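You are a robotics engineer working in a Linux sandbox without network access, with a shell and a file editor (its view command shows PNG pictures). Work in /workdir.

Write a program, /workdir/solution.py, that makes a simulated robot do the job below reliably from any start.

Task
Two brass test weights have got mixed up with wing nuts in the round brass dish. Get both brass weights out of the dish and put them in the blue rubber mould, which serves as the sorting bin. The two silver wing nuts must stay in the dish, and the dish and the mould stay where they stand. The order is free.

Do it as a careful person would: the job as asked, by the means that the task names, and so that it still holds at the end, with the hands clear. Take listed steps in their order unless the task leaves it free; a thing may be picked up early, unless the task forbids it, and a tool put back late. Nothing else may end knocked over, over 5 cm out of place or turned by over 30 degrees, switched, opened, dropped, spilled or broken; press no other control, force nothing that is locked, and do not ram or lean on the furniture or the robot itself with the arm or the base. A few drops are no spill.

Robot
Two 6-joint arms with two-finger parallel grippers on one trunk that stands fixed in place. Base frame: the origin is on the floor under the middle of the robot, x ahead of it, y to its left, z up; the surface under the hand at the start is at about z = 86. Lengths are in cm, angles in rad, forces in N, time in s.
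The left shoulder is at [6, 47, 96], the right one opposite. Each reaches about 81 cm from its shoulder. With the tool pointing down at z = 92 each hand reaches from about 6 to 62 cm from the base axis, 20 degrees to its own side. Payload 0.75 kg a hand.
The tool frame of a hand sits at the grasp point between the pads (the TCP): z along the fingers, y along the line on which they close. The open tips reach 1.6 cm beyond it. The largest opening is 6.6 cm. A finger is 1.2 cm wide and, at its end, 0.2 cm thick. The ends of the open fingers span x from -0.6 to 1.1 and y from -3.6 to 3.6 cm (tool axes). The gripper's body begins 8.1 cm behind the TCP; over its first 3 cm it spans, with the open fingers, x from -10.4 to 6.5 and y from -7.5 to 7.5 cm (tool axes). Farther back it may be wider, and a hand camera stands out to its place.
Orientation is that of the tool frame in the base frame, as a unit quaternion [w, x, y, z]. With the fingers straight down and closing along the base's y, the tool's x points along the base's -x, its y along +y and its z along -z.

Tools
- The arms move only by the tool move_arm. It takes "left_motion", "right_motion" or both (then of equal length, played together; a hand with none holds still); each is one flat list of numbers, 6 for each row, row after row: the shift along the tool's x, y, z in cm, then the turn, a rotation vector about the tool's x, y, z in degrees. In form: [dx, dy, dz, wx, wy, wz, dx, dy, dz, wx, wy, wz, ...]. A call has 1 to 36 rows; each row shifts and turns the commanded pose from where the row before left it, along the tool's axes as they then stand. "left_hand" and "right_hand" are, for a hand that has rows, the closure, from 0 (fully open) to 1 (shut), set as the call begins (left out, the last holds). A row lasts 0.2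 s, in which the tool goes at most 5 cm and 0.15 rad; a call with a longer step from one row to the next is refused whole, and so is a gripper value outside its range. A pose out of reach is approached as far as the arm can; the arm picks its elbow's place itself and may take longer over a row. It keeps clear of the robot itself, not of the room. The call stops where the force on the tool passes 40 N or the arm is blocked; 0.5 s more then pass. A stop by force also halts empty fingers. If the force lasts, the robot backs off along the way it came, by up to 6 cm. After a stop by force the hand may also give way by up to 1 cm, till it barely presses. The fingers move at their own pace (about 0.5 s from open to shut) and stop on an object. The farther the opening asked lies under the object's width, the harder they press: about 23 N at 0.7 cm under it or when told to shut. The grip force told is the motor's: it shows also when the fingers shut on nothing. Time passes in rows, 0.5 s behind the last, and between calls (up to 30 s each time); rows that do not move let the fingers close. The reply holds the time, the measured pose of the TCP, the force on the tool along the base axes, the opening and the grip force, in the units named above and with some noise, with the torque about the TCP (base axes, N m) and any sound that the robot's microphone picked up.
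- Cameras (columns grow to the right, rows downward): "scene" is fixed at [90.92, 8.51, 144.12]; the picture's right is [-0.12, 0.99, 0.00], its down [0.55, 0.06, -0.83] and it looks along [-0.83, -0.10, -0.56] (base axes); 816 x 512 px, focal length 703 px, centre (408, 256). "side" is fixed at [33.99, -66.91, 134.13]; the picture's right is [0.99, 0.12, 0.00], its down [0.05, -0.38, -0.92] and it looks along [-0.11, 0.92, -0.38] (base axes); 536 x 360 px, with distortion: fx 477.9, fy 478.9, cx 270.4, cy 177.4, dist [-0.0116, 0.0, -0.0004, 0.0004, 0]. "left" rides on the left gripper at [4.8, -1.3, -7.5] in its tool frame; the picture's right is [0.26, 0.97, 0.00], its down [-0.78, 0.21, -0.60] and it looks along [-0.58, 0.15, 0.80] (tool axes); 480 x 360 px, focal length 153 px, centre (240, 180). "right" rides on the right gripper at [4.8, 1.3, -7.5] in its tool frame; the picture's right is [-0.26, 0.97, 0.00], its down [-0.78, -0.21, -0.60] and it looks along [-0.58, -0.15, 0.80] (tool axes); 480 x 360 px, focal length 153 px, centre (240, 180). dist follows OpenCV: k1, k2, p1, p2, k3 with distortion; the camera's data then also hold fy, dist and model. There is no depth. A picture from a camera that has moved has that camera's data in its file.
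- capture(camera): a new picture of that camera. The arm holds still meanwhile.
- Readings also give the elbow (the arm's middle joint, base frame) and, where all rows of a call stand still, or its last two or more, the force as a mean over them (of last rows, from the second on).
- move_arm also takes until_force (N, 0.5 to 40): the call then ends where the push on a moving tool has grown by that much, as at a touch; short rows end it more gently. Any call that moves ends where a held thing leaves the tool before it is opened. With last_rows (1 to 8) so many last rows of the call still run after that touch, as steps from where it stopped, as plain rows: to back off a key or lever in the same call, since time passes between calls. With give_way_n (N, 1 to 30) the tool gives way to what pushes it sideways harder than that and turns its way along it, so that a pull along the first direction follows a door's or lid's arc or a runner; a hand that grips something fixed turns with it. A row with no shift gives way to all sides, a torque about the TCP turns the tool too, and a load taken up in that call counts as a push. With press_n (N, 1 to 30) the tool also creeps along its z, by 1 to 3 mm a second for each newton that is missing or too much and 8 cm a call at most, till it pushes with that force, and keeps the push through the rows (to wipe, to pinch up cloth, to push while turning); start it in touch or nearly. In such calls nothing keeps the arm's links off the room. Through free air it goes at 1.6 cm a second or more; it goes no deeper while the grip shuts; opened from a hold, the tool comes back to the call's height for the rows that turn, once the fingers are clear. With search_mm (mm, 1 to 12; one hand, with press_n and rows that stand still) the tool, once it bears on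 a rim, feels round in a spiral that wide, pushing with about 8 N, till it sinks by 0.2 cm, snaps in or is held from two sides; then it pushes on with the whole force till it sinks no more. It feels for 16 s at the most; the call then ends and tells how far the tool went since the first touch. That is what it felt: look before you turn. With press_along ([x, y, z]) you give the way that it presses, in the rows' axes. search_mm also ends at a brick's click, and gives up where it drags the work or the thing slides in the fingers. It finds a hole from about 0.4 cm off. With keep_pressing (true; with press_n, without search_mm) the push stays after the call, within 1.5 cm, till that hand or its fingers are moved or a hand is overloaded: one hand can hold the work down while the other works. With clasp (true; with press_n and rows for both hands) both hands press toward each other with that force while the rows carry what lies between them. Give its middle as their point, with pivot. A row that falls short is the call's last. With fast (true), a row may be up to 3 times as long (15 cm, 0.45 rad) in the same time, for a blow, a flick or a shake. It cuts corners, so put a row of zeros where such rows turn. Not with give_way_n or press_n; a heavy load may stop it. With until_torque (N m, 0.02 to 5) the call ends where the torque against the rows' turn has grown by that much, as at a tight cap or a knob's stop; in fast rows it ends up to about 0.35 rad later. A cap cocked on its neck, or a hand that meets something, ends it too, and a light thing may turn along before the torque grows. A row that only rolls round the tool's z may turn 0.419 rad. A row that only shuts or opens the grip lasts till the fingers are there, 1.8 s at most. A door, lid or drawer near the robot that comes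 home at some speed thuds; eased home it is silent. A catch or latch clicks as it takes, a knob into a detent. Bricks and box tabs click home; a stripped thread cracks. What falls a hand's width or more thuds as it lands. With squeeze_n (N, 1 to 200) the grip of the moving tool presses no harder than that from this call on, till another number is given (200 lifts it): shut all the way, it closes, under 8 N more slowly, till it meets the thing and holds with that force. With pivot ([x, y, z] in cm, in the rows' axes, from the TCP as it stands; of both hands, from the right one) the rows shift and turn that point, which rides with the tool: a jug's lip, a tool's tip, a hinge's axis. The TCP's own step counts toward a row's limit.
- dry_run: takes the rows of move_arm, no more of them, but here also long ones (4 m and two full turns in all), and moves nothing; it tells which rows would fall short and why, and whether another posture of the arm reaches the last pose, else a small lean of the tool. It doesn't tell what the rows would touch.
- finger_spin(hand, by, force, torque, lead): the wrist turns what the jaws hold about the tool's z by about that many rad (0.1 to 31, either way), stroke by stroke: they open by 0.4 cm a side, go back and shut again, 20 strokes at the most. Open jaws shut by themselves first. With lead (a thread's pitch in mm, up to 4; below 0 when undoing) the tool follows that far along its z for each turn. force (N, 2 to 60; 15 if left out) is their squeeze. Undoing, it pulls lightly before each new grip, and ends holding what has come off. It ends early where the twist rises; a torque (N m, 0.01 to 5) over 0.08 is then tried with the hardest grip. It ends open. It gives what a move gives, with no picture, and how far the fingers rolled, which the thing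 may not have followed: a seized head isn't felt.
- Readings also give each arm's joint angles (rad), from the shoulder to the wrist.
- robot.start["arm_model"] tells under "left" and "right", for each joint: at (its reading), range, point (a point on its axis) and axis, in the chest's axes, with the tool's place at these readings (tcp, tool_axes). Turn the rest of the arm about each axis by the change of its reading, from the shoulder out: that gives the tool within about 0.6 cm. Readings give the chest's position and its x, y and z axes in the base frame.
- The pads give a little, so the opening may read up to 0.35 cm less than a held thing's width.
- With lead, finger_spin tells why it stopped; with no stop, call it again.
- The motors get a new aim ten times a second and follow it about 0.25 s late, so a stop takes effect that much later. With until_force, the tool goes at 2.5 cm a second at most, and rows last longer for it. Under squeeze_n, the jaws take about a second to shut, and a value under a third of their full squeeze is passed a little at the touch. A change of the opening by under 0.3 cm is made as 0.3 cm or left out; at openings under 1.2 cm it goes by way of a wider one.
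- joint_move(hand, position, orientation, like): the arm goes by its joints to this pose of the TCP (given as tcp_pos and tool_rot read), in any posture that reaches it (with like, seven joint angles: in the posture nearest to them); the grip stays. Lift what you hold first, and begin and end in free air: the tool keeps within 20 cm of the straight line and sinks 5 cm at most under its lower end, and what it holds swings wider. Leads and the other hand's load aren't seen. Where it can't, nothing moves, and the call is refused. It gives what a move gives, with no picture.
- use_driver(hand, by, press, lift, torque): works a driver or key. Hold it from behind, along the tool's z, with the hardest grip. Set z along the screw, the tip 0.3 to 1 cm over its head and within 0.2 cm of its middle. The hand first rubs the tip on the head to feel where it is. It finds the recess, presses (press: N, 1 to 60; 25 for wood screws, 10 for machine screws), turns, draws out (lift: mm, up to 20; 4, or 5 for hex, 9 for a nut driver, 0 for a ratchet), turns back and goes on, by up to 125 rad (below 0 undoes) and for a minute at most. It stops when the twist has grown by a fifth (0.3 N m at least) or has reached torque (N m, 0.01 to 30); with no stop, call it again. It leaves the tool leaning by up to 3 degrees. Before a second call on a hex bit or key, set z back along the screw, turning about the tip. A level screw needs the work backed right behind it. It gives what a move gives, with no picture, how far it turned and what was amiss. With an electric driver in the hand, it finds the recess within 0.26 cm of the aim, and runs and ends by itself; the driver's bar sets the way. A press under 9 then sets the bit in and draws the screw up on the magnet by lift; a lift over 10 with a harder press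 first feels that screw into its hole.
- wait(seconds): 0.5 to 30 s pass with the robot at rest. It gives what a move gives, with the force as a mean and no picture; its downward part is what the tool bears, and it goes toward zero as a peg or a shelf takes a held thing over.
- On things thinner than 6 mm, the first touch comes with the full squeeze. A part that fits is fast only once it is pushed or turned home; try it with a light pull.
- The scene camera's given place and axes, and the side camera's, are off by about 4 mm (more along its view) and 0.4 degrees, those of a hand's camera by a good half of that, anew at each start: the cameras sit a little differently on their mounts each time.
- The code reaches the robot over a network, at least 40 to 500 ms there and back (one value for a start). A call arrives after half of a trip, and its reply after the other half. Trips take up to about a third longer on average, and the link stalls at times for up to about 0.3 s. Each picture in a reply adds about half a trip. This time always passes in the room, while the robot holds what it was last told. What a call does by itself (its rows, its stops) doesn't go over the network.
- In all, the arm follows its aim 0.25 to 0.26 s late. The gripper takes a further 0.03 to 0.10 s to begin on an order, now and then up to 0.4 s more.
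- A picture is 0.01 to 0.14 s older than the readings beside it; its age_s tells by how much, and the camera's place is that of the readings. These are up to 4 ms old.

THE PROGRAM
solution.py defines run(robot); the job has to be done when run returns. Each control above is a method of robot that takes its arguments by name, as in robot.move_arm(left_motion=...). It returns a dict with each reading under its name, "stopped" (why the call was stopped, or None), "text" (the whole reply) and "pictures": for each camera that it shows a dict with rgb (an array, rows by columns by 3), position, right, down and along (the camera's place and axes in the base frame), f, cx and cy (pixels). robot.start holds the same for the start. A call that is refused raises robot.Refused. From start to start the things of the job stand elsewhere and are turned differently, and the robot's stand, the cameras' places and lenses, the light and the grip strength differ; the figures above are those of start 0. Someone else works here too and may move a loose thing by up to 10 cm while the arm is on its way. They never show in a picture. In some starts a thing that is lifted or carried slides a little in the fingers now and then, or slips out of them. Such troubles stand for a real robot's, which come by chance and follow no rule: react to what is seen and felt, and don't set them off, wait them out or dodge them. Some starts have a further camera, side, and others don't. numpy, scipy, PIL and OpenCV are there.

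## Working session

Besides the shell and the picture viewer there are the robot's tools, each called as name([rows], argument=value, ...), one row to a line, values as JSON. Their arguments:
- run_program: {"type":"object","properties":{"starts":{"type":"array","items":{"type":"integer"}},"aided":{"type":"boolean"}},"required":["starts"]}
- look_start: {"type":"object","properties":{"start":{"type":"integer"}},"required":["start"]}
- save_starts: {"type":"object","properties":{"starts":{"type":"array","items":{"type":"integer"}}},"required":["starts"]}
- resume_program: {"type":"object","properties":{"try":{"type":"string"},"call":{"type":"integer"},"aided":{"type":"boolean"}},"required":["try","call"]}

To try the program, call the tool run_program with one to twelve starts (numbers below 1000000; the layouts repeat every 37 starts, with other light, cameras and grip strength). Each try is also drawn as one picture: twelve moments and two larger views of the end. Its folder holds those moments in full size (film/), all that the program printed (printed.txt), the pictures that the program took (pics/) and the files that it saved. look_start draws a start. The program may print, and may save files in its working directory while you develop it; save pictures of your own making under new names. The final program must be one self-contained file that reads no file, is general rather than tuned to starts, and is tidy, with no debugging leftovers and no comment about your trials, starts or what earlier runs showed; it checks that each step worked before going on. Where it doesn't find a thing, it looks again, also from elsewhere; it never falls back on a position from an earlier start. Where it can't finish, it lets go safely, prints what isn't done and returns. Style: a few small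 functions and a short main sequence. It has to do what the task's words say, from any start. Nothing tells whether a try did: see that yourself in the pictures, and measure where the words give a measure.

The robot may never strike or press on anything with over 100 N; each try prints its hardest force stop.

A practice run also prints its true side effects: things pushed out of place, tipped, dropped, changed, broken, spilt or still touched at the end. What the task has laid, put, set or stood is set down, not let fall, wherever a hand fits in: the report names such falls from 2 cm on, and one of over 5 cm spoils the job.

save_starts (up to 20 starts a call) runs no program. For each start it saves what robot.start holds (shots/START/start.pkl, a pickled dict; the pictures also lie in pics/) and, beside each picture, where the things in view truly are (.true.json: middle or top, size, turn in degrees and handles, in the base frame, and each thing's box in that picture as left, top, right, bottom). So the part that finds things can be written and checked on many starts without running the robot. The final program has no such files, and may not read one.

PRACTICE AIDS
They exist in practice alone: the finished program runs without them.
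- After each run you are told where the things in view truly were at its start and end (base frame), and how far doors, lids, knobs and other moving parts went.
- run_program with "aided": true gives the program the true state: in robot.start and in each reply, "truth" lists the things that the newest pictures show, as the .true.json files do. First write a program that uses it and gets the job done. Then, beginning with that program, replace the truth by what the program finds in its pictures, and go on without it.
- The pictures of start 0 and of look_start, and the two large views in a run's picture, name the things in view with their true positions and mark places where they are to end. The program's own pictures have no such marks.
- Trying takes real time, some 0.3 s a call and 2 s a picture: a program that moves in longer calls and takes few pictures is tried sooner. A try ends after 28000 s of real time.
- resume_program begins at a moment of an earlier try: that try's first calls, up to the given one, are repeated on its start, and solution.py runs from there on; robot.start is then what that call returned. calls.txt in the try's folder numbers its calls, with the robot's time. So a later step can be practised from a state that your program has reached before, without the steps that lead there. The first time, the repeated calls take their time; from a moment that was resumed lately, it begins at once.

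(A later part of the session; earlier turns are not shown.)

```bash
cd /workdir; mkdir -p dev; cat > dev/summ.py <<'E'
import pickle,json,glob,os,sys
import numpy as np
for s in sorted(int(x) for x in os.listdir('shots')):
    st=pickle.load(open(f'shots/{s}/start.pkl','rb'))
    T={}
    for f in glob.glob(f'shots/{s}/pics/*.true.json'):
        for t in json.load(open(f))['things']:
            T[(t['name'],tuple(t['centre']))]=t
    p=st['pictures']['scene']
    print(s,list(st['pictures']),'L',st['left_tcp_pos'],'R',st['right_tcp_pos'],'cam',p['position'],p['f'],p['rgb'].shape)
    for (n,c),t in sorted(T.items()):
        if any(k in n for k in('weight','mould','dish','nut')): print('    ',n,c,t.get('size'),t.get('yaw'),t.get('tilt'),t.get('foot_top_z'))
    print('     others',sorted({n for n,c in T if not any(k in n for k in('weight','mould','dish','nut'))}))
E
python3 dev/summ.py
```

```text
0 ['scene', 'right', 'left', 'side'] L [27.1, 10.35, 109.52] R [31.65, -15.98, 109.55] cam [ 90.92   8.51 144.12] 703.4 (512, 816, 3)
     brass dish (38.9, -6.6, 88.9) [13.8, 13.5, 5.7] 5.0 0 [86.0, 91.7]
     large test weight (36.6, -8.8, 88.2) [2.6, 2.6, 3.6] 5.0 0 [86.4, 90.0]
     middle test weight (41.3, -4.4, 88.0) [2.2, 2.2, 3.2] 5.0 0 [86.4, 89.6]
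     soap mould (37.6, 15.3, 88.5) [13.0, 7.5, 5.0] 1.0 0 [86.0, 91.0]
     wing nut (36.2, -4.3, 87.2) [3.5, 1.6, 1.7] 5.0 0 [86.4, 88.1]
     wing nut (41.6, -8.9, 87.2) [3.5, 1.6, 1.7] 5.0 0 [86.4, 88.1]
     others ['bench vice jaw', 'blow booth door', 'diesel injector', 'injector rack', 'vice crank', 'workshop rag']
1 ['scene', 'right', 'left', 'side'] L [28.02, 7.73, 109.49] R [31.13, -16.93, 109.68] cam [ 88.56  63.9  184.6 ] 703.4 (512, 816, 3)
     brass dish (43.3, -14.3, 88.9) [13.8, 13.5, 5.7] -4.0 0 [86.0, 91.7]
     large test weight (40.7, -16.2, 88.2) [2.6, 2.6, 3.6] -4.0 0 [86.4, 90.0]
     middle test weight (46.0, -12.5, 88.0) [2.2, 2.2, 3.2] -4.0 0 [86.4, 89.6]
     soap mould (59.2, 6.1, 88.5) [13.0, 7.5, 5.0] -153.0 0 [86.0, 91.0]
     wing nut (41.0, -11.7, 87.2) [3.5, 1.6, 1.7] -4.0 0 [86.4, 88.1]
     wing nut (45.6, -17.0, 87.2) [3.5, 1.6, 1.7] -4.0 0 [86.4, 88.1]
     others ['diesel injector', 'injector rack', 'vice crank', 'workshop rag']
2 ['scene', 'right', 'left', 'side'] L [28.31, 6.59, 109.48] R [30.74, -17.63, 109.68] cam [ 72.98  30.94 157.88] 703.4 (512, 816, 3)
     brass dish (54.7, -8.7, 88.9) [13.8, 13.5, 5.7] 3.0 0 [86.0, 91.7]
     large test weight (52.2, -10.8, 88.2) [2.6, 2.6, 3.6] 3.0 0 [86.4, 90.0]
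     middle test weight (57.1, -6.6, 88.0) [2.2, 2.2, 3.2] 3.0 0 [86.4, 89.6]
     soap mould (43.8, 5.6, 88.5) [13.0, 7.5, 5.0] 30.0 0 [86.0, 91.0]
     wing nut (52.0, -6.3, 87.2) [3.5, 1.6, 1.7] 3.0 0 [86.4, 88.1]
     wing nut (57.3, -11.1, 87.2) [3.5, 1.6, 1.7] 3.0 0 [86.4, 88.1]
     others ['battery charger switch', 'bench vice jaw', 'blow booth door', 'diesel injector', 'injector rack', 'vice crank', 'workshop rag']
3 ['scene', 'right', 'left', 'side'] L [28.01, 7.82, 109.48] R [30.88, -17.41, 109.56] cam [ 81.92   0.19 159.94] 703.4 (512, 816, 3)
     brass dish (48.6, -14.9, 88.9) [13.8, 13.5, 5.7] 7.0 0 [86.0, 91.7]
     large test weight (46.3, -17.2, 88.2) [2.6, 2.6, 3.6] 7.0 0 [86.4, 90.0]
     middle test weight (50.8, -12.6, 88.0) [2.2, 2.2, 3.2] 7.0 0 [86.4, 89.6]
     soap mould (32.4, 8.5, 88.5) [13.0, 7.5, 5.0] -70.0 0 [86.0, 91.0]
     wing nut (45.8, -12.7, 87.2) [3.5, 1.6, 1.7] 7.0 0 [86.4, 88.1]
     wing nut (51.3, -17.1, 87.2) [3.5, 1.6, 1.7] 7.0 0 [86.4, 88.1]
     others ['battery charger switch', 'blow booth door', 'diesel injector', 'injector rack', 'injector tester pump lever', 'workshop rag']
4 ['scene', 'right', 'left', 'side'] L [26.09, 12.78, 109.54] R [26.85, -11.07, 109.51] cam [ 86.95  12.68 158.5 ] 703.4 (512, 816, 3)
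     brass dish (52.2, -5.2, 88.9) [13.8, 13.5, 5.7] 3.0 0 [86.0, 91.7]
     large test weight (49.8, -7.3, 88.2) [2.6, 2.6, 3.6] 3.0 0 [86.4, 90.0]
     middle test weight (54.6, -3.1, 88.0) [2.2, 2.2, 3.2] 3.0 0 [86.4, 89.6]
     soap mould (47.6, 14.3, 88.5) [13.0, 7.5, 5.0] 16.0 0 [86.0, 91.0]
     wing nut (49.6, -2.8, 87.2) [3.5, 1.6, 1.7] 3.0 0 [86.4, 88.1]
     wing nut (54.8, -7.6, 87.2) [3.5, 1.6, 1.7] 3.0 0 [86.4, 88.1]
     others ['diesel injector', 'injector rack', 'vice crank', 'workshop rag']
5 ['scene', 'right', 'left', 'side'] L [28.4, 6.16, 109.54] R [31.4, -16.37, 109.66] cam [ 90.09   5.46 159.51] 594.1 (512, 816, 3)
     brass dish (44.2, -8.8, 88.9) [13.8, 13.5, 5.7] -6.0 0 [86.0, 91.7]
     large test weight (41.6, -10.6, 88.2) [2.6, 2.6, 3.6] -6.0 0 [86.4, 90.0]
     middle test weight (46.9, -7.1, 88.0) [2.2, 2.2, 3.2] -6.0 0 [86.4, 89.6]
     soap mould (54.2, 3.6, 88.5) [13.0, 7.5, 5.0] 163.0 0 [86.0, 91.0]
     wing nut (42.0, -6.1, 87.2) [3.5, 1.6, 1.7] -6.0 0 [86.4, 88.1]
     wing nut (46.5, -11.6, 87.2) [3.5, 1.6, 1.7] -6.0 0 [86.4, 88.1]
     others ['battery charger switch', 'blow booth door', 'diesel injector', 'injector rack', 'workshop rag']
6 ['scene', 'right', 'left', 'side'] L [28.25, 6.88, 111.94] R [29.45, -19.78, 112.26] cam [ 91.5   -0.68 151.79] 661.8 (512, 816, 3)
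     brass dish (46.3, -14.8, 88.9) [13.8, 13.5, 5.7] -4.0 0 [86.0, 91.7]
     large test weight (43.7, -16.7, 88.2) [2.6, 2.6, 3.6] -4.0 0 [86.4, 90.0]
     middle test weight (48.9, -13.0, 88.0) [2.2, 2.2, 3.2] -4.0 0 [86.4, 89.6]
     soap mould (49.3, -0.2, 88.5) [13.0, 7.5, 5.0] 0.0 0 [86.0, 91.0]
     wing nut (44.0, -12.2, 87.2) [3.5, 1.6, 1.7] -4.0 0 [86.4, 88.1]
     wing nut (48.6, -17.5, 87.2) [3.5, 1.6, 1.7] -4.0 0 [86.4, 88.1]
     others ['diesel injector', 'injector rack', 'vice crank', 'workshop rag']
7 ['scene', 'right', 'left', 'side'] L [28.51, 5.67, 109.43] R [27.82, -22.08, 115.74] cam [ 60.99 -70.58 145.07] 691.9 (512, 816, 3)
     large test weight (61.0, -22.3, 88.2) [2.6, 2.6, 3.6] -2.0 0 [86.4, 90.0]
     middle test weight (66.1, -18.5, 88.0) [2.2, 2.2, 3.2] -2.0 0 [86.4, 89.6]
     soap mould (62.3, -0.3, 88.5) [13.0, 7.5, 5.0] -169.0 0 [86.0, 91.0]
     wing nut (61.2, -17.8, 87.2) [3.5, 1.6, 1.7] -2.0 0 [86.4, 88.1]
     others ['diesel injector', 'injector rack', 'workshop rag']
8 ['scene', 'right', 'left', 'side'] L [28.67, 4.65, 109.47] R [34.11, -24.29, 109.65] cam [ 77.48  26.42 148.39] 670.5 (512, 816, 3)
     brass dish (35.8, -12.3, 88.9) [13.8, 13.5, 5.7] 6.0 0 [86.0, 91.7]
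     large test weight (33.6, -14.5, 88.2) [2.6, 2.6, 3.6] 6.0 0 [86.4, 90.0]
     middle test weight (38.1, -10.0, 88.0) [2.2, 2.2, 3.2] 6.0 0 [86.4, 89.6]
     soap mould (31.3, 9.9, 88.5) [13.0, 7.5, 5.0] 64.0 0 [86.0, 91.0]
     wing nut (33.1, -10.0, 87.2) [3.5, 1.6, 1.7] 6.0 0 [86.4, 88.1]
     wing nut (38.6, -14.5, 87.2) [3.5, 1.6, 1.7] 6.0 0 [86.4, 88.1]
     others ['bench vice jaw', 'blow booth door', 'diesel injector', 'injector rack', 'injector tester pump lever', 'vice crank', 'workshop rag']
9 ['scene', 'right', 'left', 'side'] L [28.75, 3.86, 109.48] R [29.31, -19.96, 109.64] cam [ 79.44  30.94 153.44] 615.9 (512, 816, 3)
     brass dish (40.7, -14.7, 88.9) [13.8, 13.5, 5.7] -6.0 0 [86.0, 91.7]
     large test weight (38.0, -16.5, 88.2) [2.6, 2.6, 3.6] -6.0 0 [86.4, 90.0]
     middle test weight (43.4, -13.0, 88.0) [2.2, 2.2, 3.2] -6.0 0 [86.4, 89.6]
     soap mould (54.1, -1.1, 88.5) [13.0, 7.5, 5.0] -96.0 0 [86.0, 91.0]
     wing nut (38.5, -12.0, 87.2) [3.5, 1.6, 1.7] -6.0 0 [86.4, 88.1]
     wing nut (42.9, -17.5, 87.2) [3.5, 1.6, 1.7] -6.0 0 [86.4, 88.1]
     others ['battery charger switch', 'bench vice jaw', 'blow booth door', 'diesel injector', 'injector rack', 'vice crank', 'workshop rag']
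10 ['scene', 'right', 'left', 'side'] L [28.0, 7.83, 111.84] R [25.72, -13.35, 113.59] cam [ 68.32 -34.33 164.27] 703.4 (512, 816, 3)
     brass dish (61.9, -7.3, 88.9) [13.8, 13.5, 5.7] 5.0 0 [86.0, 91.7]
     large test weight (59.6, -9.5, 88.2) [2.6, 2.6, 3.6] 5.0 0 [86.4, 90.0]
     middle test weight (64.2, -5.1, 88.0) [2.2, 2.2, 3.2] 5.0 0 [86.4, 89.6]
     soap mould (53.9, 6.6, 88.5) [13.0, 7.5, 5.0] 172.0 0 [86.0, 91.0]
     wing nut (59.2, -5.1, 87.2) [3.5, 1.6, 1.7] 5.0 0 [86.4, 88.1]
     others ['diesel injector', 'injector rack', 'workshop rag']
11 ['scene', 'right', 'left', 'side'] L [28.75, 3.89, 109.45] R [38.58, -30.3, 109.55] cam [ 91.22 -27.04 155.7 ] 703.4 (512, 816, 3)
     brass dish (39.7, -17.8, 88.9) [13.8, 13.5, 5.7] -1.0 0 [86.0, 91.7]
     large test weight (37.2, -19.8, 88.2) [2.6, 2.6, 3.6] -1.0 0 [86.4, 90.0]
     middle test weight (42.2, -15.9, 88.0) [2.2, 2.2, 3.2] -1.0 0 [86.4, 89.6]
     soap mould (50.6, 3.9, 88.5) [13.0, 7.5, 5.0] 96.0 0 [86.0, 91.0]
     wing nut (37.2, -15.3, 87.2) [3.5, 1.6, 1.7] -1.0 0 [86.4, 88.1]
     wing nut (42.2, -20.4, 87.2) [3.5, 1.6, 1.7] -1.0 0 [86.4, 88.1]
     others ['battery charger switch', 'bench vice jaw', 'blow booth door', 'diesel injector', 'injector rack', 'vice crank', 'workshop rag']
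12 ['scene', 'right', 'left', 'side'] L [28.08, 7.35, 109.49] R [30.89, -17.43, 109.62] cam [ 63.95 -41.58 164.33] 703.4 (512, 816, 3)
     brass dish (54.3, -7.8, 88.9) [13.8, 13.5, 5.7] 7.0 0 [86.0, 91.7]
     large test weight (52.0, -10.0, 88.2) [2.6, 2.6, 3.6] 7.0 0 [86.4, 90.0]
     middle test weight (56.5, -5.5, 88.0) [2.2, 2.2, 3.2] 7.0 0 [86.4, 89.6]
     soap mould (57.7, 5.4, 88.5) [13.0, 7.5, 5.0] -166.0 0 [86.0, 91.0]
     wing nut (51.5, -5.6, 87.2) [3.5, 1.6, 1.7] 7.0 0 [86.4, 88.1]
     wing nut (57.1, -9.9, 87.2) [3.5, 1.6, 1.7] 7.0 0 [86.4, 88.1]
     others ['bench vice jaw', 'blow booth door', 'diesel injector', 'injector rack', 'vice crank', 'workshop rag']
13 ['scene', 'right', 'left', 'side'] L [28.07, 7.33, 109.56] R [29.36, -19.8, 109.64] cam [ 31.95  43.12 158.12] 703.4 (512, 816, 3)
     brass dish (59.8, -17.4, 88.9) [13.8, 13.5, 5.7] -6.0 0 [86.0, 91.7]
     large test weight (57.1, -19.2, 88.2) [2.6, 2.6, 3.6] -6.0 0 [86.4, 90.0]
     middle test weight (62.5, -15.7, 88.0) [2.2, 2.2, 3.2] -6.0 0 [86.4, 89.6]
     soap mould (47.4, 0.6, 88.5) [13.0, 7.5, 5.0] 61.0 0 [86.0, 91.0]
     wing nut (57.6, -14.7, 87.2) [3.5, 1.6, 1.7] -6.0 0 [86.4, 88.1]
     wing nut (62.1, -20.2, 87.2) [3.5, 1.6, 1.7] -6.0 0 [86.4, 88.1]
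     others ['blow booth door', 'diesel injector', 'injector rack', 'vice crank', 'workshop rag']
14 ['scene', 'right', 'left', 'side'] L [28.33, 6.45, 109.47] R [34.26, -29.52, 112.15] cam [ 75.58   5.14 160.8 ] 667.6 (512, 816, 3)
     brass dish (38.8, -14.8, 88.9) [13.8, 13.5, 5.7] -2.0 0 [86.0, 91.7]
     large test weight (36.2, -16.7, 88.2) [2.6, 2.6, 3.6] -2.0 0 [86.4, 90.0]
     middle test weight (41.3, -12.9, 88.0) [2.2, 2.2, 3.2] -2.0 0 [86.4, 89.6]
     soap mould (36.7, 3.2, 88.5) [13.0, 7.5, 5.0] -155.0 0 [86.0, 91.0]
     wing nut (36.4, -12.2, 87.2) [3.5, 1.6, 1.7] -2.0 0 [86.4, 88.1]
     wing nut (41.2, -17.4, 87.2) [3.5, 1.6, 1.7] -2.0 0 [86.4, 88.1]
     others ['battery charger switch', 'bench vice jaw', 'blow booth door', 'diesel injector', 'injector rack', 'vice crank', 'workshop rag']
15 ['scene', 'right', 'left', 'side'] L [27.23, 10.09, 109.58] R [29.96, -18.83, 109.71] cam [ 90.17 -34.38 146.44] 662.5 (512, 816, 3)
     brass dish (55.3, -8.7, 88.9) [13.8, 13.5, 5.7] 3.0 0 [86.0, 91.7]
     large test weight (52.9, -10.8, 88.2) [2.6, 2.6, 3.6] 3.0 0 [86.4, 90.0]
     middle test weight (57.7, -6.6, 88.0) [2.2, 2.2, 3.2] 3.0 0 [86.4, 89.6]
     soap mould (49.1, 7.8, 88.5) [13.0, 7.5, 5.0] 75.0 0 [86.0, 91.0]
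     wing nut (52.7, -6.3, 87.2) [3.5, 1.6, 1.7] 3.0 0 [86.4, 88.1]
     wing nut (58.0, -11.1, 87.2) [3.5, 1.6, 1.7] 3.0 0 [86.4, 88.1]
     others ['bench vice jaw', 'blow booth door', 'diesel injector', 'injector rack', 'vice crank', 'workshop rag']
16 ['scene', 'right', 'left', 'side'] L [30.7, 17.62, 109.67] R [26.23, -12.52, 109.61] cam [ 89.72   4.06 158.88] 703.4 (512, 816, 3)
     brass dish (56.3, -7.6, 88.9) [13.8, 13.5, 5.7] 2.0 0 [86.0, 91.7]
     large test weight (53.9, -9.8, 88.2) [2.6, 2.6, 3.6] 2.0 0 [86.4, 90.0]
     middle test weight (58.7, -5.5, 88.0) [2.2, 2.2, 3.2] 2.0 0 [86.4, 89.6]
     soap mould (47.3, 19.3, 88.5) [13.0, 7.5, 5.0] 9.0 0 [86.0, 91.0]
     wing nut (53.7, -5.3, 87.2) [3.5, 1.6, 1.7] 2.0 0 [86.4, 88.1]
     wing nut (58.9, -10.0, 87.2) [3.5, 1.6, 1.7] 2.0 0 [86.4, 88.1]
     others ['diesel injector', 'injector rack', 'workshop rag']
17 ['scene', 'right', 'left', 'side'] L [27.64, 8.94, 109.48] R [28.5, -21.0, 112.59] cam [ 67.35  47.78 149.02] 638.0 (512, 816, 3)
     brass dish (56.3, -17.2, 88.9) [13.8, 13.5, 5.7] -2.0 0 [86.0, 91.7]
     large test weight (53.7, -19.1, 88.2) [2.6, 2.6, 3.6] -2.0 0 [86.4, 90.0]
     middle test weight (58.8, -15.3, 88.0) [2.2, 2.2, 3.2] -2.0 0 [86.4, 89.6]
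     soap mould (49.5, 6.2, 88.5) [13.0, 7.5, 5.0] -60.0 0 [86.0, 91.0]
     wing nut (53.9, -14.6, 87.2) [3.5, 1.6, 1.7] -2.0 0 [86.4, 88.1]
     wing nut (58.7, -19.7, 87.2) [3.5, 1.6, 1.7] -2.0 0 [86.4, 88.1]
     others ['blow booth door', 'diesel injector', 'injector rack', 'workshop rag']
18 ['scene', 'right', 'left', 'side'] L [28.5, 5.86, 109.49] R [32.62, -26.18, 112.18] cam [ 81.84  18.94 147.44] 662.4 (512, 816, 3)
     brass dish (37.7, -13.3, 88.9) [13.8, 13.5, 5.7] -3.0 0 [86.0, 91.7]
     large test weight (35.1, -15.2, 88.2) [2.6, 2.6, 3.6] -3.0 0 [86.4, 90.0]
     middle test weight (40.3, -11.4, 88.0) [2.2, 2.2, 3.2] -3.0 0 [86.4, 89.6]
     soap mould (38.3, 1.2, 88.5) [13.0, 7.5, 5.0] -30.0 0 [86.0, 91.0]
     wing nut (35.3, -10.7, 87.2) [3.5, 1.6, 1.7] -3.0 0 [86.4, 88.1]
     wing nut (40.1, -15.9, 87.2) [3.5, 1.6, 1.7] -3.0 0 [86.4, 88.1]
     others ['battery charger switch', 'bench vice jaw', 'blow booth door', 'diesel injector', 'injector rack', 'vice crank', 'workshop rag']
19 ['scene', 'right', 'left', 'side'] L [26.84, 11.11, 109.63] R [26.52, -11.84, 109.62] cam [ 90.51 -38.85 148.15] 703.4 (512, 816, 3)
     brass dish (55.4, -7.4, 88.9) [13.8, 13.5, 5.7] -1.0 0 [86.0, 91.7]
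     large test weight (52.9, -9.3, 88.2) [2.6, 2.6, 3.6] -1.0 0 [86.4, 90.0]
     middle test weight (57.9, -5.4, 88.0) [2.2, 2.2, 3.2] -1.0 0 [86.4, 89.6]
     soap mould (59.0, 6.5, 88.5) [13.0, 7.5, 5.0] -164.0 0 [86.0, 91.0]
     wing nut (52.9, -4.8, 87.2) [3.5, 1.6, 1.7] -1.0 0 [86.4, 88.1]
     wing nut (57.9, -9.9, 87.2) [3.5, 1.6, 1.7] -1.0 0 [86.4, 88.1]
     others ['diesel injector', 'injector rack', 'workshop rag']
20 ['scene', 'right', 'left', 'side'] L [31.25, 16.83, 113.1] R [31.41, -16.45, 109.55] cam [ 80.2   33.28 157.89] 589.6 (512, 816, 3)
     brass dish (45.2, -7.8, 88.9) [13.8, 13.5, 5.7] -3.0 0 [86.0, 91.7]
     large test weight (42.6, -9.7, 88.2) [2.6, 2.6, 3.6] -3.0 0 [86.4, 90.0]
     middle test weight (47.8, -5.9, 88.0) [2.2, 2.2, 3.2] -3.0 0 [86.4, 89.6]
     soap mould (47.5, 14.7, 88.5) [13.0, 7.5, 5.0] -166.0 0 [86.0, 91.0]
     wing nut (42.8, -5.2, 87.2) [3.5, 1.6, 1.7] -3.0 0 [86.4, 88.1]
     wing nut (47.6, -10.4, 87.2) [3.5, 1.6, 1.7] -3.0 0 [86.4, 88.1]
     others ['battery charger switch', 'blow booth door', 'diesel injector', 'injector rack', 'injector tester pump lever', 'workshop rag']
21 ['scene', 'right', 'left', 'side'] L [28.61, 5.09, 109.48] R [31.39, -16.44, 109.63] cam [ -3.72 -46.04 154.74] 703.4 (512, 816, 3)
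     brass dish (36.9, -10.4, 88.9) [13.8, 13.5, 5.7] 1.0 0 [86.0, 91.7]
     large test weight (34.5, -12.4, 88.2) [2.6, 2.6, 3.6] 1.0 0 [86.4, 90.0]
     middle test weight (39.4, -8.3, 88.0) [2.2, 2.2, 3.2] 1.0 0 [86.4, 89.6]
     soap mould (40.6, 3.0, 88.5) [13.0, 7.5, 5.0] -180.0 0 [86.0, 91.0]
     wing nut (34.3, -7.9, 87.2) [3.5, 1.6, 1.7] 1.0 0 [86.4, 88.1]
     wing nut (39.5, -12.8, 87.2) [3.5, 1.6, 1.7] 1.0 0 [86.4, 88.1]
     others ['battery charger switch', 'bench vice jaw', 'blow booth door', 'diesel injector', 'injector rack', 'vice crank', 'workshop rag']
22 ['scene', 'right', 'left', 'side'] L [39.62, 46.94, 109.3] R [33.26, -39.67, 109.72] cam [ 16.2   63.03 168.08] 535.0 (512, 816, 3)
     brass dish (47.6, -25.6, 88.9) [13.8, 13.5, 5.7] -2.0 0 [86.0, 91.7]
     large test weight (45.0, -27.4, 88.2) [2.6, 2.6, 3.6] -2.0 0 [86.4, 90.0]
     middle test weight (50.2, -23.7, 88.0) [2.2, 2.2, 3.2] -2.0 0 [86.4, 89.6]
     soap mould (45.9, -8.4, 88.5) [13.0, 7.5, 5.0] 91.0 0 [86.0, 91.0]
     wing nut (50.0, -28.2, 87.2) [3.5, 1.6, 1.7] -2.0 0 [86.4, 88.1]
     others ['bench vice jaw', 'blow booth door', 'diesel injector', 'rusty coach bolt', 'rusty hinge strap', 'rusty pipe nipple', 'wire wheel brush', 'wire wheel switch', 'workshop rag']
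23 ['scene', 'right', 'left', 'side'] L [28.62, 4.74, 109.53] R [33.21, -25.44, 109.62] cam [ 72.2  -40.45 162.21] 703.4 (512, 816, 3)
     brass dish (39.1, -15.8, 88.9) [13.8, 13.5, 5.7] -7.0 0 [86.0, 91.7]
     large test weight (36.4, -17.5, 88.2) [2.6, 2.6, 3.6] -7.0 0 [86.4, 90.0]
     middle test weight (41.8, -14.1, 88.0) [2.2, 2.2, 3.2] -7.0 0 [86.4, 89.6]
     soap mould (48.5, -0.4, 88.5) [13.0, 7.5, 5.0] 107.0 0 [86.0, 91.0]
     wing nut (36.9, -13.0, 87.2) [3.5, 1.6, 1.7] -7.0 0 [86.4, 88.1]
     wing nut (41.3, -18.6, 87.2) [3.5, 1.6, 1.7] -7.0 0 [86.4, 88.1]
     others ['battery charger switch', 'bench vice jaw', 'blow booth door', 'diesel injector', 'injector rack', 'vice crank', 'workshop rag']
24 ['scene', 'right', 'left', 'side'] L [36.02, 30.75, 109.71] R [28.88, -3.21, 109.4] cam [ 58.82  56.61 160.04] 617.3 (512, 816, 3)
     brass dish (44.0, 5.7, 88.9) [13.8, 13.5, 5.7] 6.0 0 [86.0, 91.7]
     large test weight (41.7, 3.5, 88.2) [2.6, 2.6, 3.6] 6.0 0 [86.4, 90.0]
     middle test weight (46.3, 8.0, 88.0) [2.2, 2.2, 3.2] 6.0 0 [86.4, 89.6]
     soap mould (48.1, 22.1, 88.5) [13.0, 7.5, 5.0] 176.0 0 [86.0, 91.0]
     wing nut (41.3, 8.0, 87.2) [3.5, 1.6, 1.7] 6.0 0 [86.4, 88.1]
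     wing nut (46.7, 3.5, 87.2) [3.5, 1.6, 1.7] 6.0 0 [86.4, 88.1]
     others ['diesel injector', 'injector rack', 'injector tester pump lever', 'pressure pipe union', 'rusty coach bolt', 'rusty pipe nipple', 'workshop rag']
25 ['scene', 'right', 'left', 'side'] L [30.2, 18.57, 109.65] R [27.32, -9.95, 109.55] cam [ 64.41  39.78 166.79] 584.4 (512, 816, 3)
     brass dish (44.9, 1.4, 88.9) [13.8, 13.5, 5.7] 2.0 0 [86.0, 91.7]
     large test weight (42.5, -0.7, 88.2) [2.6, 2.6, 3.6] 2.0 0 [86.4, 90.0]
     middle test weight (47.3, 3.4, 88.0) [2.2, 2.2, 3.2] 2.0 0 [86.4, 89.6]
     soap mould (47.1, 18.1, 88.5) [13.0, 7.5, 5.0] 145.0 0 [86.0, 91.0]
     wing nut (42.3, 3.8, 87.2) [3.5, 1.6, 1.7] 2.0 0 [86.4, 88.1]
     wing nut (47.5, -1.0, 87.2) [3.5, 1.6, 1.7] 2.0 0 [86.4, 88.1]
     others ['diesel injector', 'injector rack', 'injector tester pump lever', 'rusty pipe nipple', 'workshop rag']
26 ['scene', 'right', 'left', 'side'] L [27.25, 10.12, 109.58] R [26.4, -12.08, 109.58] cam [ 79.01  -8.24 151.21] 645.4 (512, 816, 3)
     brass dish (39.6, -3.7, 88.9) [13.8, 13.5, 5.7] 4.0 0 [86.0, 91.7]
     large test weight (37.2, -5.9, 88.2) [2.6, 2.6, 3.6] 4.0 0 [86.4, 90.0]
     middle test weight (42.0, -1.6, 88.0) [2.2, 2.2, 3.2] 4.0 0 [86.4, 89.6]
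     soap mould (33.6, 11.3, 88.5) [13.0, 7.5, 5.0] -169.0 0 [86.0, 91.0]
     wing nut (36.9, -1.4, 87.2) [3.5, 1.6, 1.7] 4.0 0 [86.4, 88.1]
     wing nut (42.2, -6.0, 87.2) [3.5, 1.6, 1.7] 4.0 0 [86.4, 88.1]
     others ['battery charger switch', 'diesel injector', 'injector rack', 'injector tester pump lever', 'workshop rag']
27 ['scene', 'right', 'left', 'side'] L [27.86, 8.4, 109.48] R [29.8, -19.16, 109.58] cam [ 83.42 -29.46 152.55] 602.9 (512, 816, 3)
     brass dish (50.4, -16.2, 88.9) [13.8, 13.5, 5.7] -3.0 0 [86.0, 91.7]
     large test weight (47.8, -18.1, 88.2) [2.6, 2.6, 3.6] -3.0 0 [86.4, 90.0]
     middle test weight (53.0, -14.3, 88.0) [2.2, 2.2, 3.2] -3.0 0 [86.4, 89.6]
     soap mould (45.1, 4.0, 88.5) [13.0, 7.5, 5.0] 108.0 0 [86.0, 91.0]
     wing nut (48.0, -13.6, 87.2) [3.5, 1.6, 1.7] -3.0 0 [86.4, 88.1]
     wing nut (52.8, -18.8, 87.2) [3.5, 1.6, 1.7] -3.0 0 [86.4, 88.1]
     others ['diesel injector', 'injector rack', 'vice crank', 'workshop rag']
28 ['scene', 'right', 'left', 'side'] L [27.05, 10.57, 109.52] R [30.24, -18.46, 109.67] cam [ 80.79   1.84 162.41] 703.4 (512, 816, 3)
     brass dish (50.8, -12.0, 88.9) [13.8, 13.5, 5.7] 6.0 0 [86.0, 91.7]
     large test weight (48.5, -14.3, 88.2) [2.6, 2.6, 3.6] 6.0 0 [86.4, 90.0]
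     middle test weight (53.1, -9.8, 88.0) [2.2, 2.2, 3.2] 6.0 0 [86.4, 89.6]
     soap mould (41.4, 11.6, 88.5) [13.0, 7.5, 5.0] 153.0 0 [86.0, 91.0]
     wing nut (48.1, -9.8, 87.2) [3.5, 1.6, 1.7] 6.0 0 [86.4, 88.1]
     wing nut (53.5, -14.3, 87.2) [3.5, 1.6, 1.7] 6.0 0 [86.4, 88.1]
     others ['blow booth door', 'diesel injector', 'injector rack', 'vice crank', 'workshop rag']
29 ['scene', 'right', 'left', 'side'] L [30.0, 47.0, 114.13] R [31.37, -36.17, 114.42] cam [-21.64 -43.66 149.85] 703.4 (512, 816, 3)
     brass dish (44.1, -27.1, 88.9) [13.8, 13.5, 5.7] -6.0 0 [86.0, 91.7]
     large test weight (41.4, -28.8, 88.2) [2.6, 2.6, 3.6] -6.0 0 [86.4, 90.0]
     middle test weight (46.8, -25.4, 88.0) [2.2, 2.2, 3.2] -6.0 0 [86.4, 89.6]
     soap mould (50.4, -9.2, 88.5) [13.0, 7.5, 5.0] -9.0 0 [86.0, 91.0]
     wing nut (41.9, -24.4, 87.2) [3.5, 1.6, 1.7] -6.0 0 [86.4, 88.1]
     wing nut (46.4, -29.9, 87.2) [3.5, 1.6, 1.7] -6.0 0 [86.4, 88.1]
     others ['bench vice jaw', 'blow booth door', 'diesel injector', 'rusty coach bolt', 'rusty hinge strap', 'rusty pipe nipple', 'vice crank', 'workshop rag']
30 ['scene', 'right', 'left', 'side'] L [28.1, 7.38, 109.51] R [29.52, -19.63, 109.64] cam [ 78.36  41.39 145.84] 703.4 (512, 816, 3)
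     brass dish (50.8, -10.3, 88.9) [13.8, 13.5, 5.7] -1.0 0 [86.0, 91.7]
     large test weight (48.3, -12.2, 88.2) [2.6, 2.6, 3.6] -1.0 0 [86.4, 90.0]
     middle test weight (53.4, -8.3, 88.0) [2.2, 2.2, 3.2] -1.0 0 [86.4, 89.6]
     soap mould (51.7, 4.4, 88.5) [13.0, 7.5, 5.0] 85.0 0 [86.0, 91.0]
     wing nut (48.4, -7.7, 87.2) [3.5, 1.6, 1.7] -1.0 0 [86.4, 88.1]
     wing nut (53.3, -12.8, 87.2) [3.5, 1.6, 1.7] -1.0 0 [86.4, 88.1]
     others ['bench vice jaw', 'blow booth door', 'diesel injector', 'injector rack', 'vice crank', 'workshop rag']
31 ['scene', 'right', 'left', 'side'] L [28.71, 4.49, 109.46] R [33.66, -24.88, 109.61] cam [ 82.39  12.4  153.58] 603.6 (512, 816, 3)
     brass dish (32.7, -16.1, 88.9) [13.8, 13.5, 5.7] -5.0 0 [86.0, 91.7]
     large test weight (30.1, -17.9, 88.2) [2.6, 2.6, 3.6] -5.0 0 [86.4, 90.0]
     middle test weight (35.4, -14.4, 88.0) [2.2, 2.2, 3.2] -5.0 0 [86.4, 89.6]
     soap mould (45.1, -1.2, 88.5) [13.0, 7.5, 5.0] 76.0 0 [86.0, 91.0]
     wing nut (30.5, -13.4, 87.2) [3.5, 1.6, 1.7] -5.0 0 [86.4, 88.1]
     wing nut (35.0, -18.9, 87.2) [3.5, 1.6, 1.7] -5.0 0 [86.4, 88.1]
     others ['battery charger switch', 'bench vice jaw', 'blow booth door', 'diesel injector', 'injector rack', 'vice crank', 'workshop rag']
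32 ['scene', 'right', 'left', 'side'] L [26.89, 10.98, 109.59] R [32.27, -72.44, 108.42] cam [ 76.3   40.76 164.1 ] 526.4 (512, 816, 3)
     large test weight (58.7, -9.5, 88.2) [2.6, 2.6, 3.6] 5.0 0 [86.4, 90.0]
     middle test weight (63.3, -5.1, 88.0) [2.2, 2.2, 3.2] 5.0 0 [86.4, 89.6]
     soap mould (49.9, 10.9, 88.5) [13.0, 7.5, 5.0] -43.0 0 [86.0, 91.0]
     wing nut (58.3, -5.0, 87.2) [3.5, 1.6, 1.7] 5.0 0 [86.4, 88.1]
     others ['bench vice jaw', 'diesel generator fuel cock', 'diesel generator ignition switch', 'diesel generator tank lid', 'diesel injector', 'injector rack', 'mounting block', 'vice crank']
33 ['scene', 'right', 'left', 'side'] L [28.05, 7.56, 109.48] R [26.29, -12.27, 109.52] cam [ 52.67 -52.71 152.91] 703.4 (512, 816, 3)
     brass dish (52.9, -8.7, 88.9) [13.8, 13.5, 5.7] 1.0 0 [86.0, 91.7]
     large test weight (50.5, -10.7, 88.2) [2.6, 2.6, 3.6] 1.0 0 [86.4, 90.0]
     middle test weight (55.4, -6.6, 88.0) [2.2, 2.2, 3.2] 1.0 0 [86.4, 89.6]
     soap mould (54.1, 7.5, 88.5) [13.0, 7.5, 5.0] 141.0 0 [86.0, 91.0]
     wing nut (50.4, -6.2, 87.2) [3.5, 1.6, 1.7] 1.0 0 [86.4, 88.1]
     wing nut (55.5, -11.1, 87.2) [3.5, 1.6, 1.7] 1.0 0 [86.4, 88.1]
     others ['diesel injector', 'injector rack', 'workshop rag']
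34 ['scene', 'right', 'left', 'side'] L [28.78, 3.85, 109.45] R [33.76, -24.74, 109.6] cam [ -5.05 -45.93 157.4 ] 703.4 (512, 816, 3)
     brass dish (40.2, -13.8, 88.9) [13.8, 13.5, 5.7] -3.0 0 [86.0, 91.7]
     large test weight (37.6, -15.7, 88.2) [2.6, 2.6, 3.6] -3.0 0 [86.4, 90.0]
     middle test weight (42.8, -11.9, 88.0) [2.2, 2.2, 3.2] -3.0 0 [86.4, 89.6]
     soap mould (42.7, 2.5, 88.5) [13.0, 7.5, 5.0] 75.0 0 [86.0, 91.0]
     wing nut (37.9, -11.2, 87.2) [3.5, 1.6, 1.7] -3.0 0 [86.4, 88.1]
     wing nut (42.6, -16.4, 87.2) [3.5, 1.6, 1.7] -3.0 0 [86.4, 88.1]
     others ['battery charger switch', 'bench vice jaw', 'blow booth door', 'diesel injector', 'injector rack', 'vice crank', 'workshop rag']
35 ['scene', 'right', 'left', 'side'] L [27.45, 9.57, 109.5] R [29.99, -18.92, 109.58] cam [ 81.51  23.12 160.83] 670.8 (512, 816, 3)
     brass dish (59.0, -16.1, 88.9) [13.8, 13.5, 5.7] -6.0 0 [86.0, 91.7]
     large test weight (56.3, -17.8, 88.2) [2.6, 2.6, 3.6] -6.0 0 [86.4, 90.0]
     middle test weight (61.7, -14.4, 88.0) [2.2, 2.2, 3.2] -6.0 0 [86.4, 89.6]
     soap mould (50.1, 4.6, 88.5) [13.0, 7.5, 5.0] -53.0 0 [86.0, 91.0]
     wing nut (56.8, -13.3, 87.2) [3.5, 1.6, 1.7] -6.0 0 [86.4, 88.1]
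     wing nut (61.2, -18.8, 87.2) [3.5, 1.6, 1.7] -6.0 0 [86.4, 88.1]
     others ['battery charger switch', 'bench vice jaw', 'blow booth door', 'diesel injector', 'injector rack', 'vice crank', 'workshop rag']
36 ['scene', 'right', 'left', 'side'] L [28.39, 6.12, 109.43] R [32.16, -26.85, 109.63] cam [ 91.01  13.48 147.41] 670.0 (512, 816, 3)
     brass dish (45.5, -18.6, 88.9) [13.8, 13.5, 5.7] -7.0 0 [86.0, 91.7]
     large test weight (42.7, -20.3, 88.2) [2.6, 2.6, 3.6] -7.0 0 [86.4, 90.0]
     middle test weight (48.2, -16.9, 88.0) [2.2, 2.2, 3.2] -7.0 0 [86.4, 89.6]
     soap mould (44.5, 1.3, 88.5) [13.0, 7.5, 5.0] -53.0 0 [86.0, 91.0]
     wing nut (43.3, -15.8, 87.2) [3.5, 1.6, 1.7] -7.0 0 [86.4, 88.1]
     wing nut (47.6, -21.4, 87.2) [3.5, 1.6, 1.7] -7.0 0 [86.4, 88.1]
     others ['battery charger switch', 'bench vice jaw', 'blow booth door', 'diesel injector', 'injector rack', 'vice crank', 'workshop rag']
```

```bash
cd /workdir; cat > dev/sheet.py <<'E'
import sys,cv2,numpy as np
def sheet(files,out,cols,w,labels=None):
    ims=[]
    for i,f in enumerate(files):
        im=cv2.imread(f) if isinstance(f,str) else f
        h=int(im.shape[0]*w/im.shape[1]); im=cv2.resize(im,(w,h),interpolation=cv2.INTER_AREA if w<im.shape[1] else cv2.INTER_CUBIC)
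        l=labels[i] if labels else (f[-28:] if isinstance(f,str) else str(i))
        cv2.putText(im,str(l),(3,14),0,0.5,(0,0,0),3);cv2.putText(im,str(l),(3,14),0,0.5,(0,255,255),1)
        ims.append(im)
    H=max(i.shape[0] for i in ims)
    ims=[np.pad(i,((0,H-i.shape[0]),(0,0),(0,0))) for i in ims]
    while len(ims)%cols: ims.append(np.zeros_like(ims[0]))
    cv2.imwrite(out,np.vstack([np.hstack(ims[i:i+cols]) for i in range(0,len(ims),cols)]))
if __name__=='__main__':
    sheet(sys.argv[4:],sys.argv[1],int(sys.argv[2]),int(sys.argv[3]))
E
python3 -c "
import sys; sys.path.insert(0,'dev')
from sheet import sheet
sheet([f'shots/{s}/pics/000_scene.png' for s in range(0,20)],'dev/a.png',4,490,list(range(20)))
sheet([f'shots/{s}/pics/000_scene.png' for s in range(20,37)],'dev/b.png',4,490,list(range(20,37)))
"
```

```text
(no output)
```

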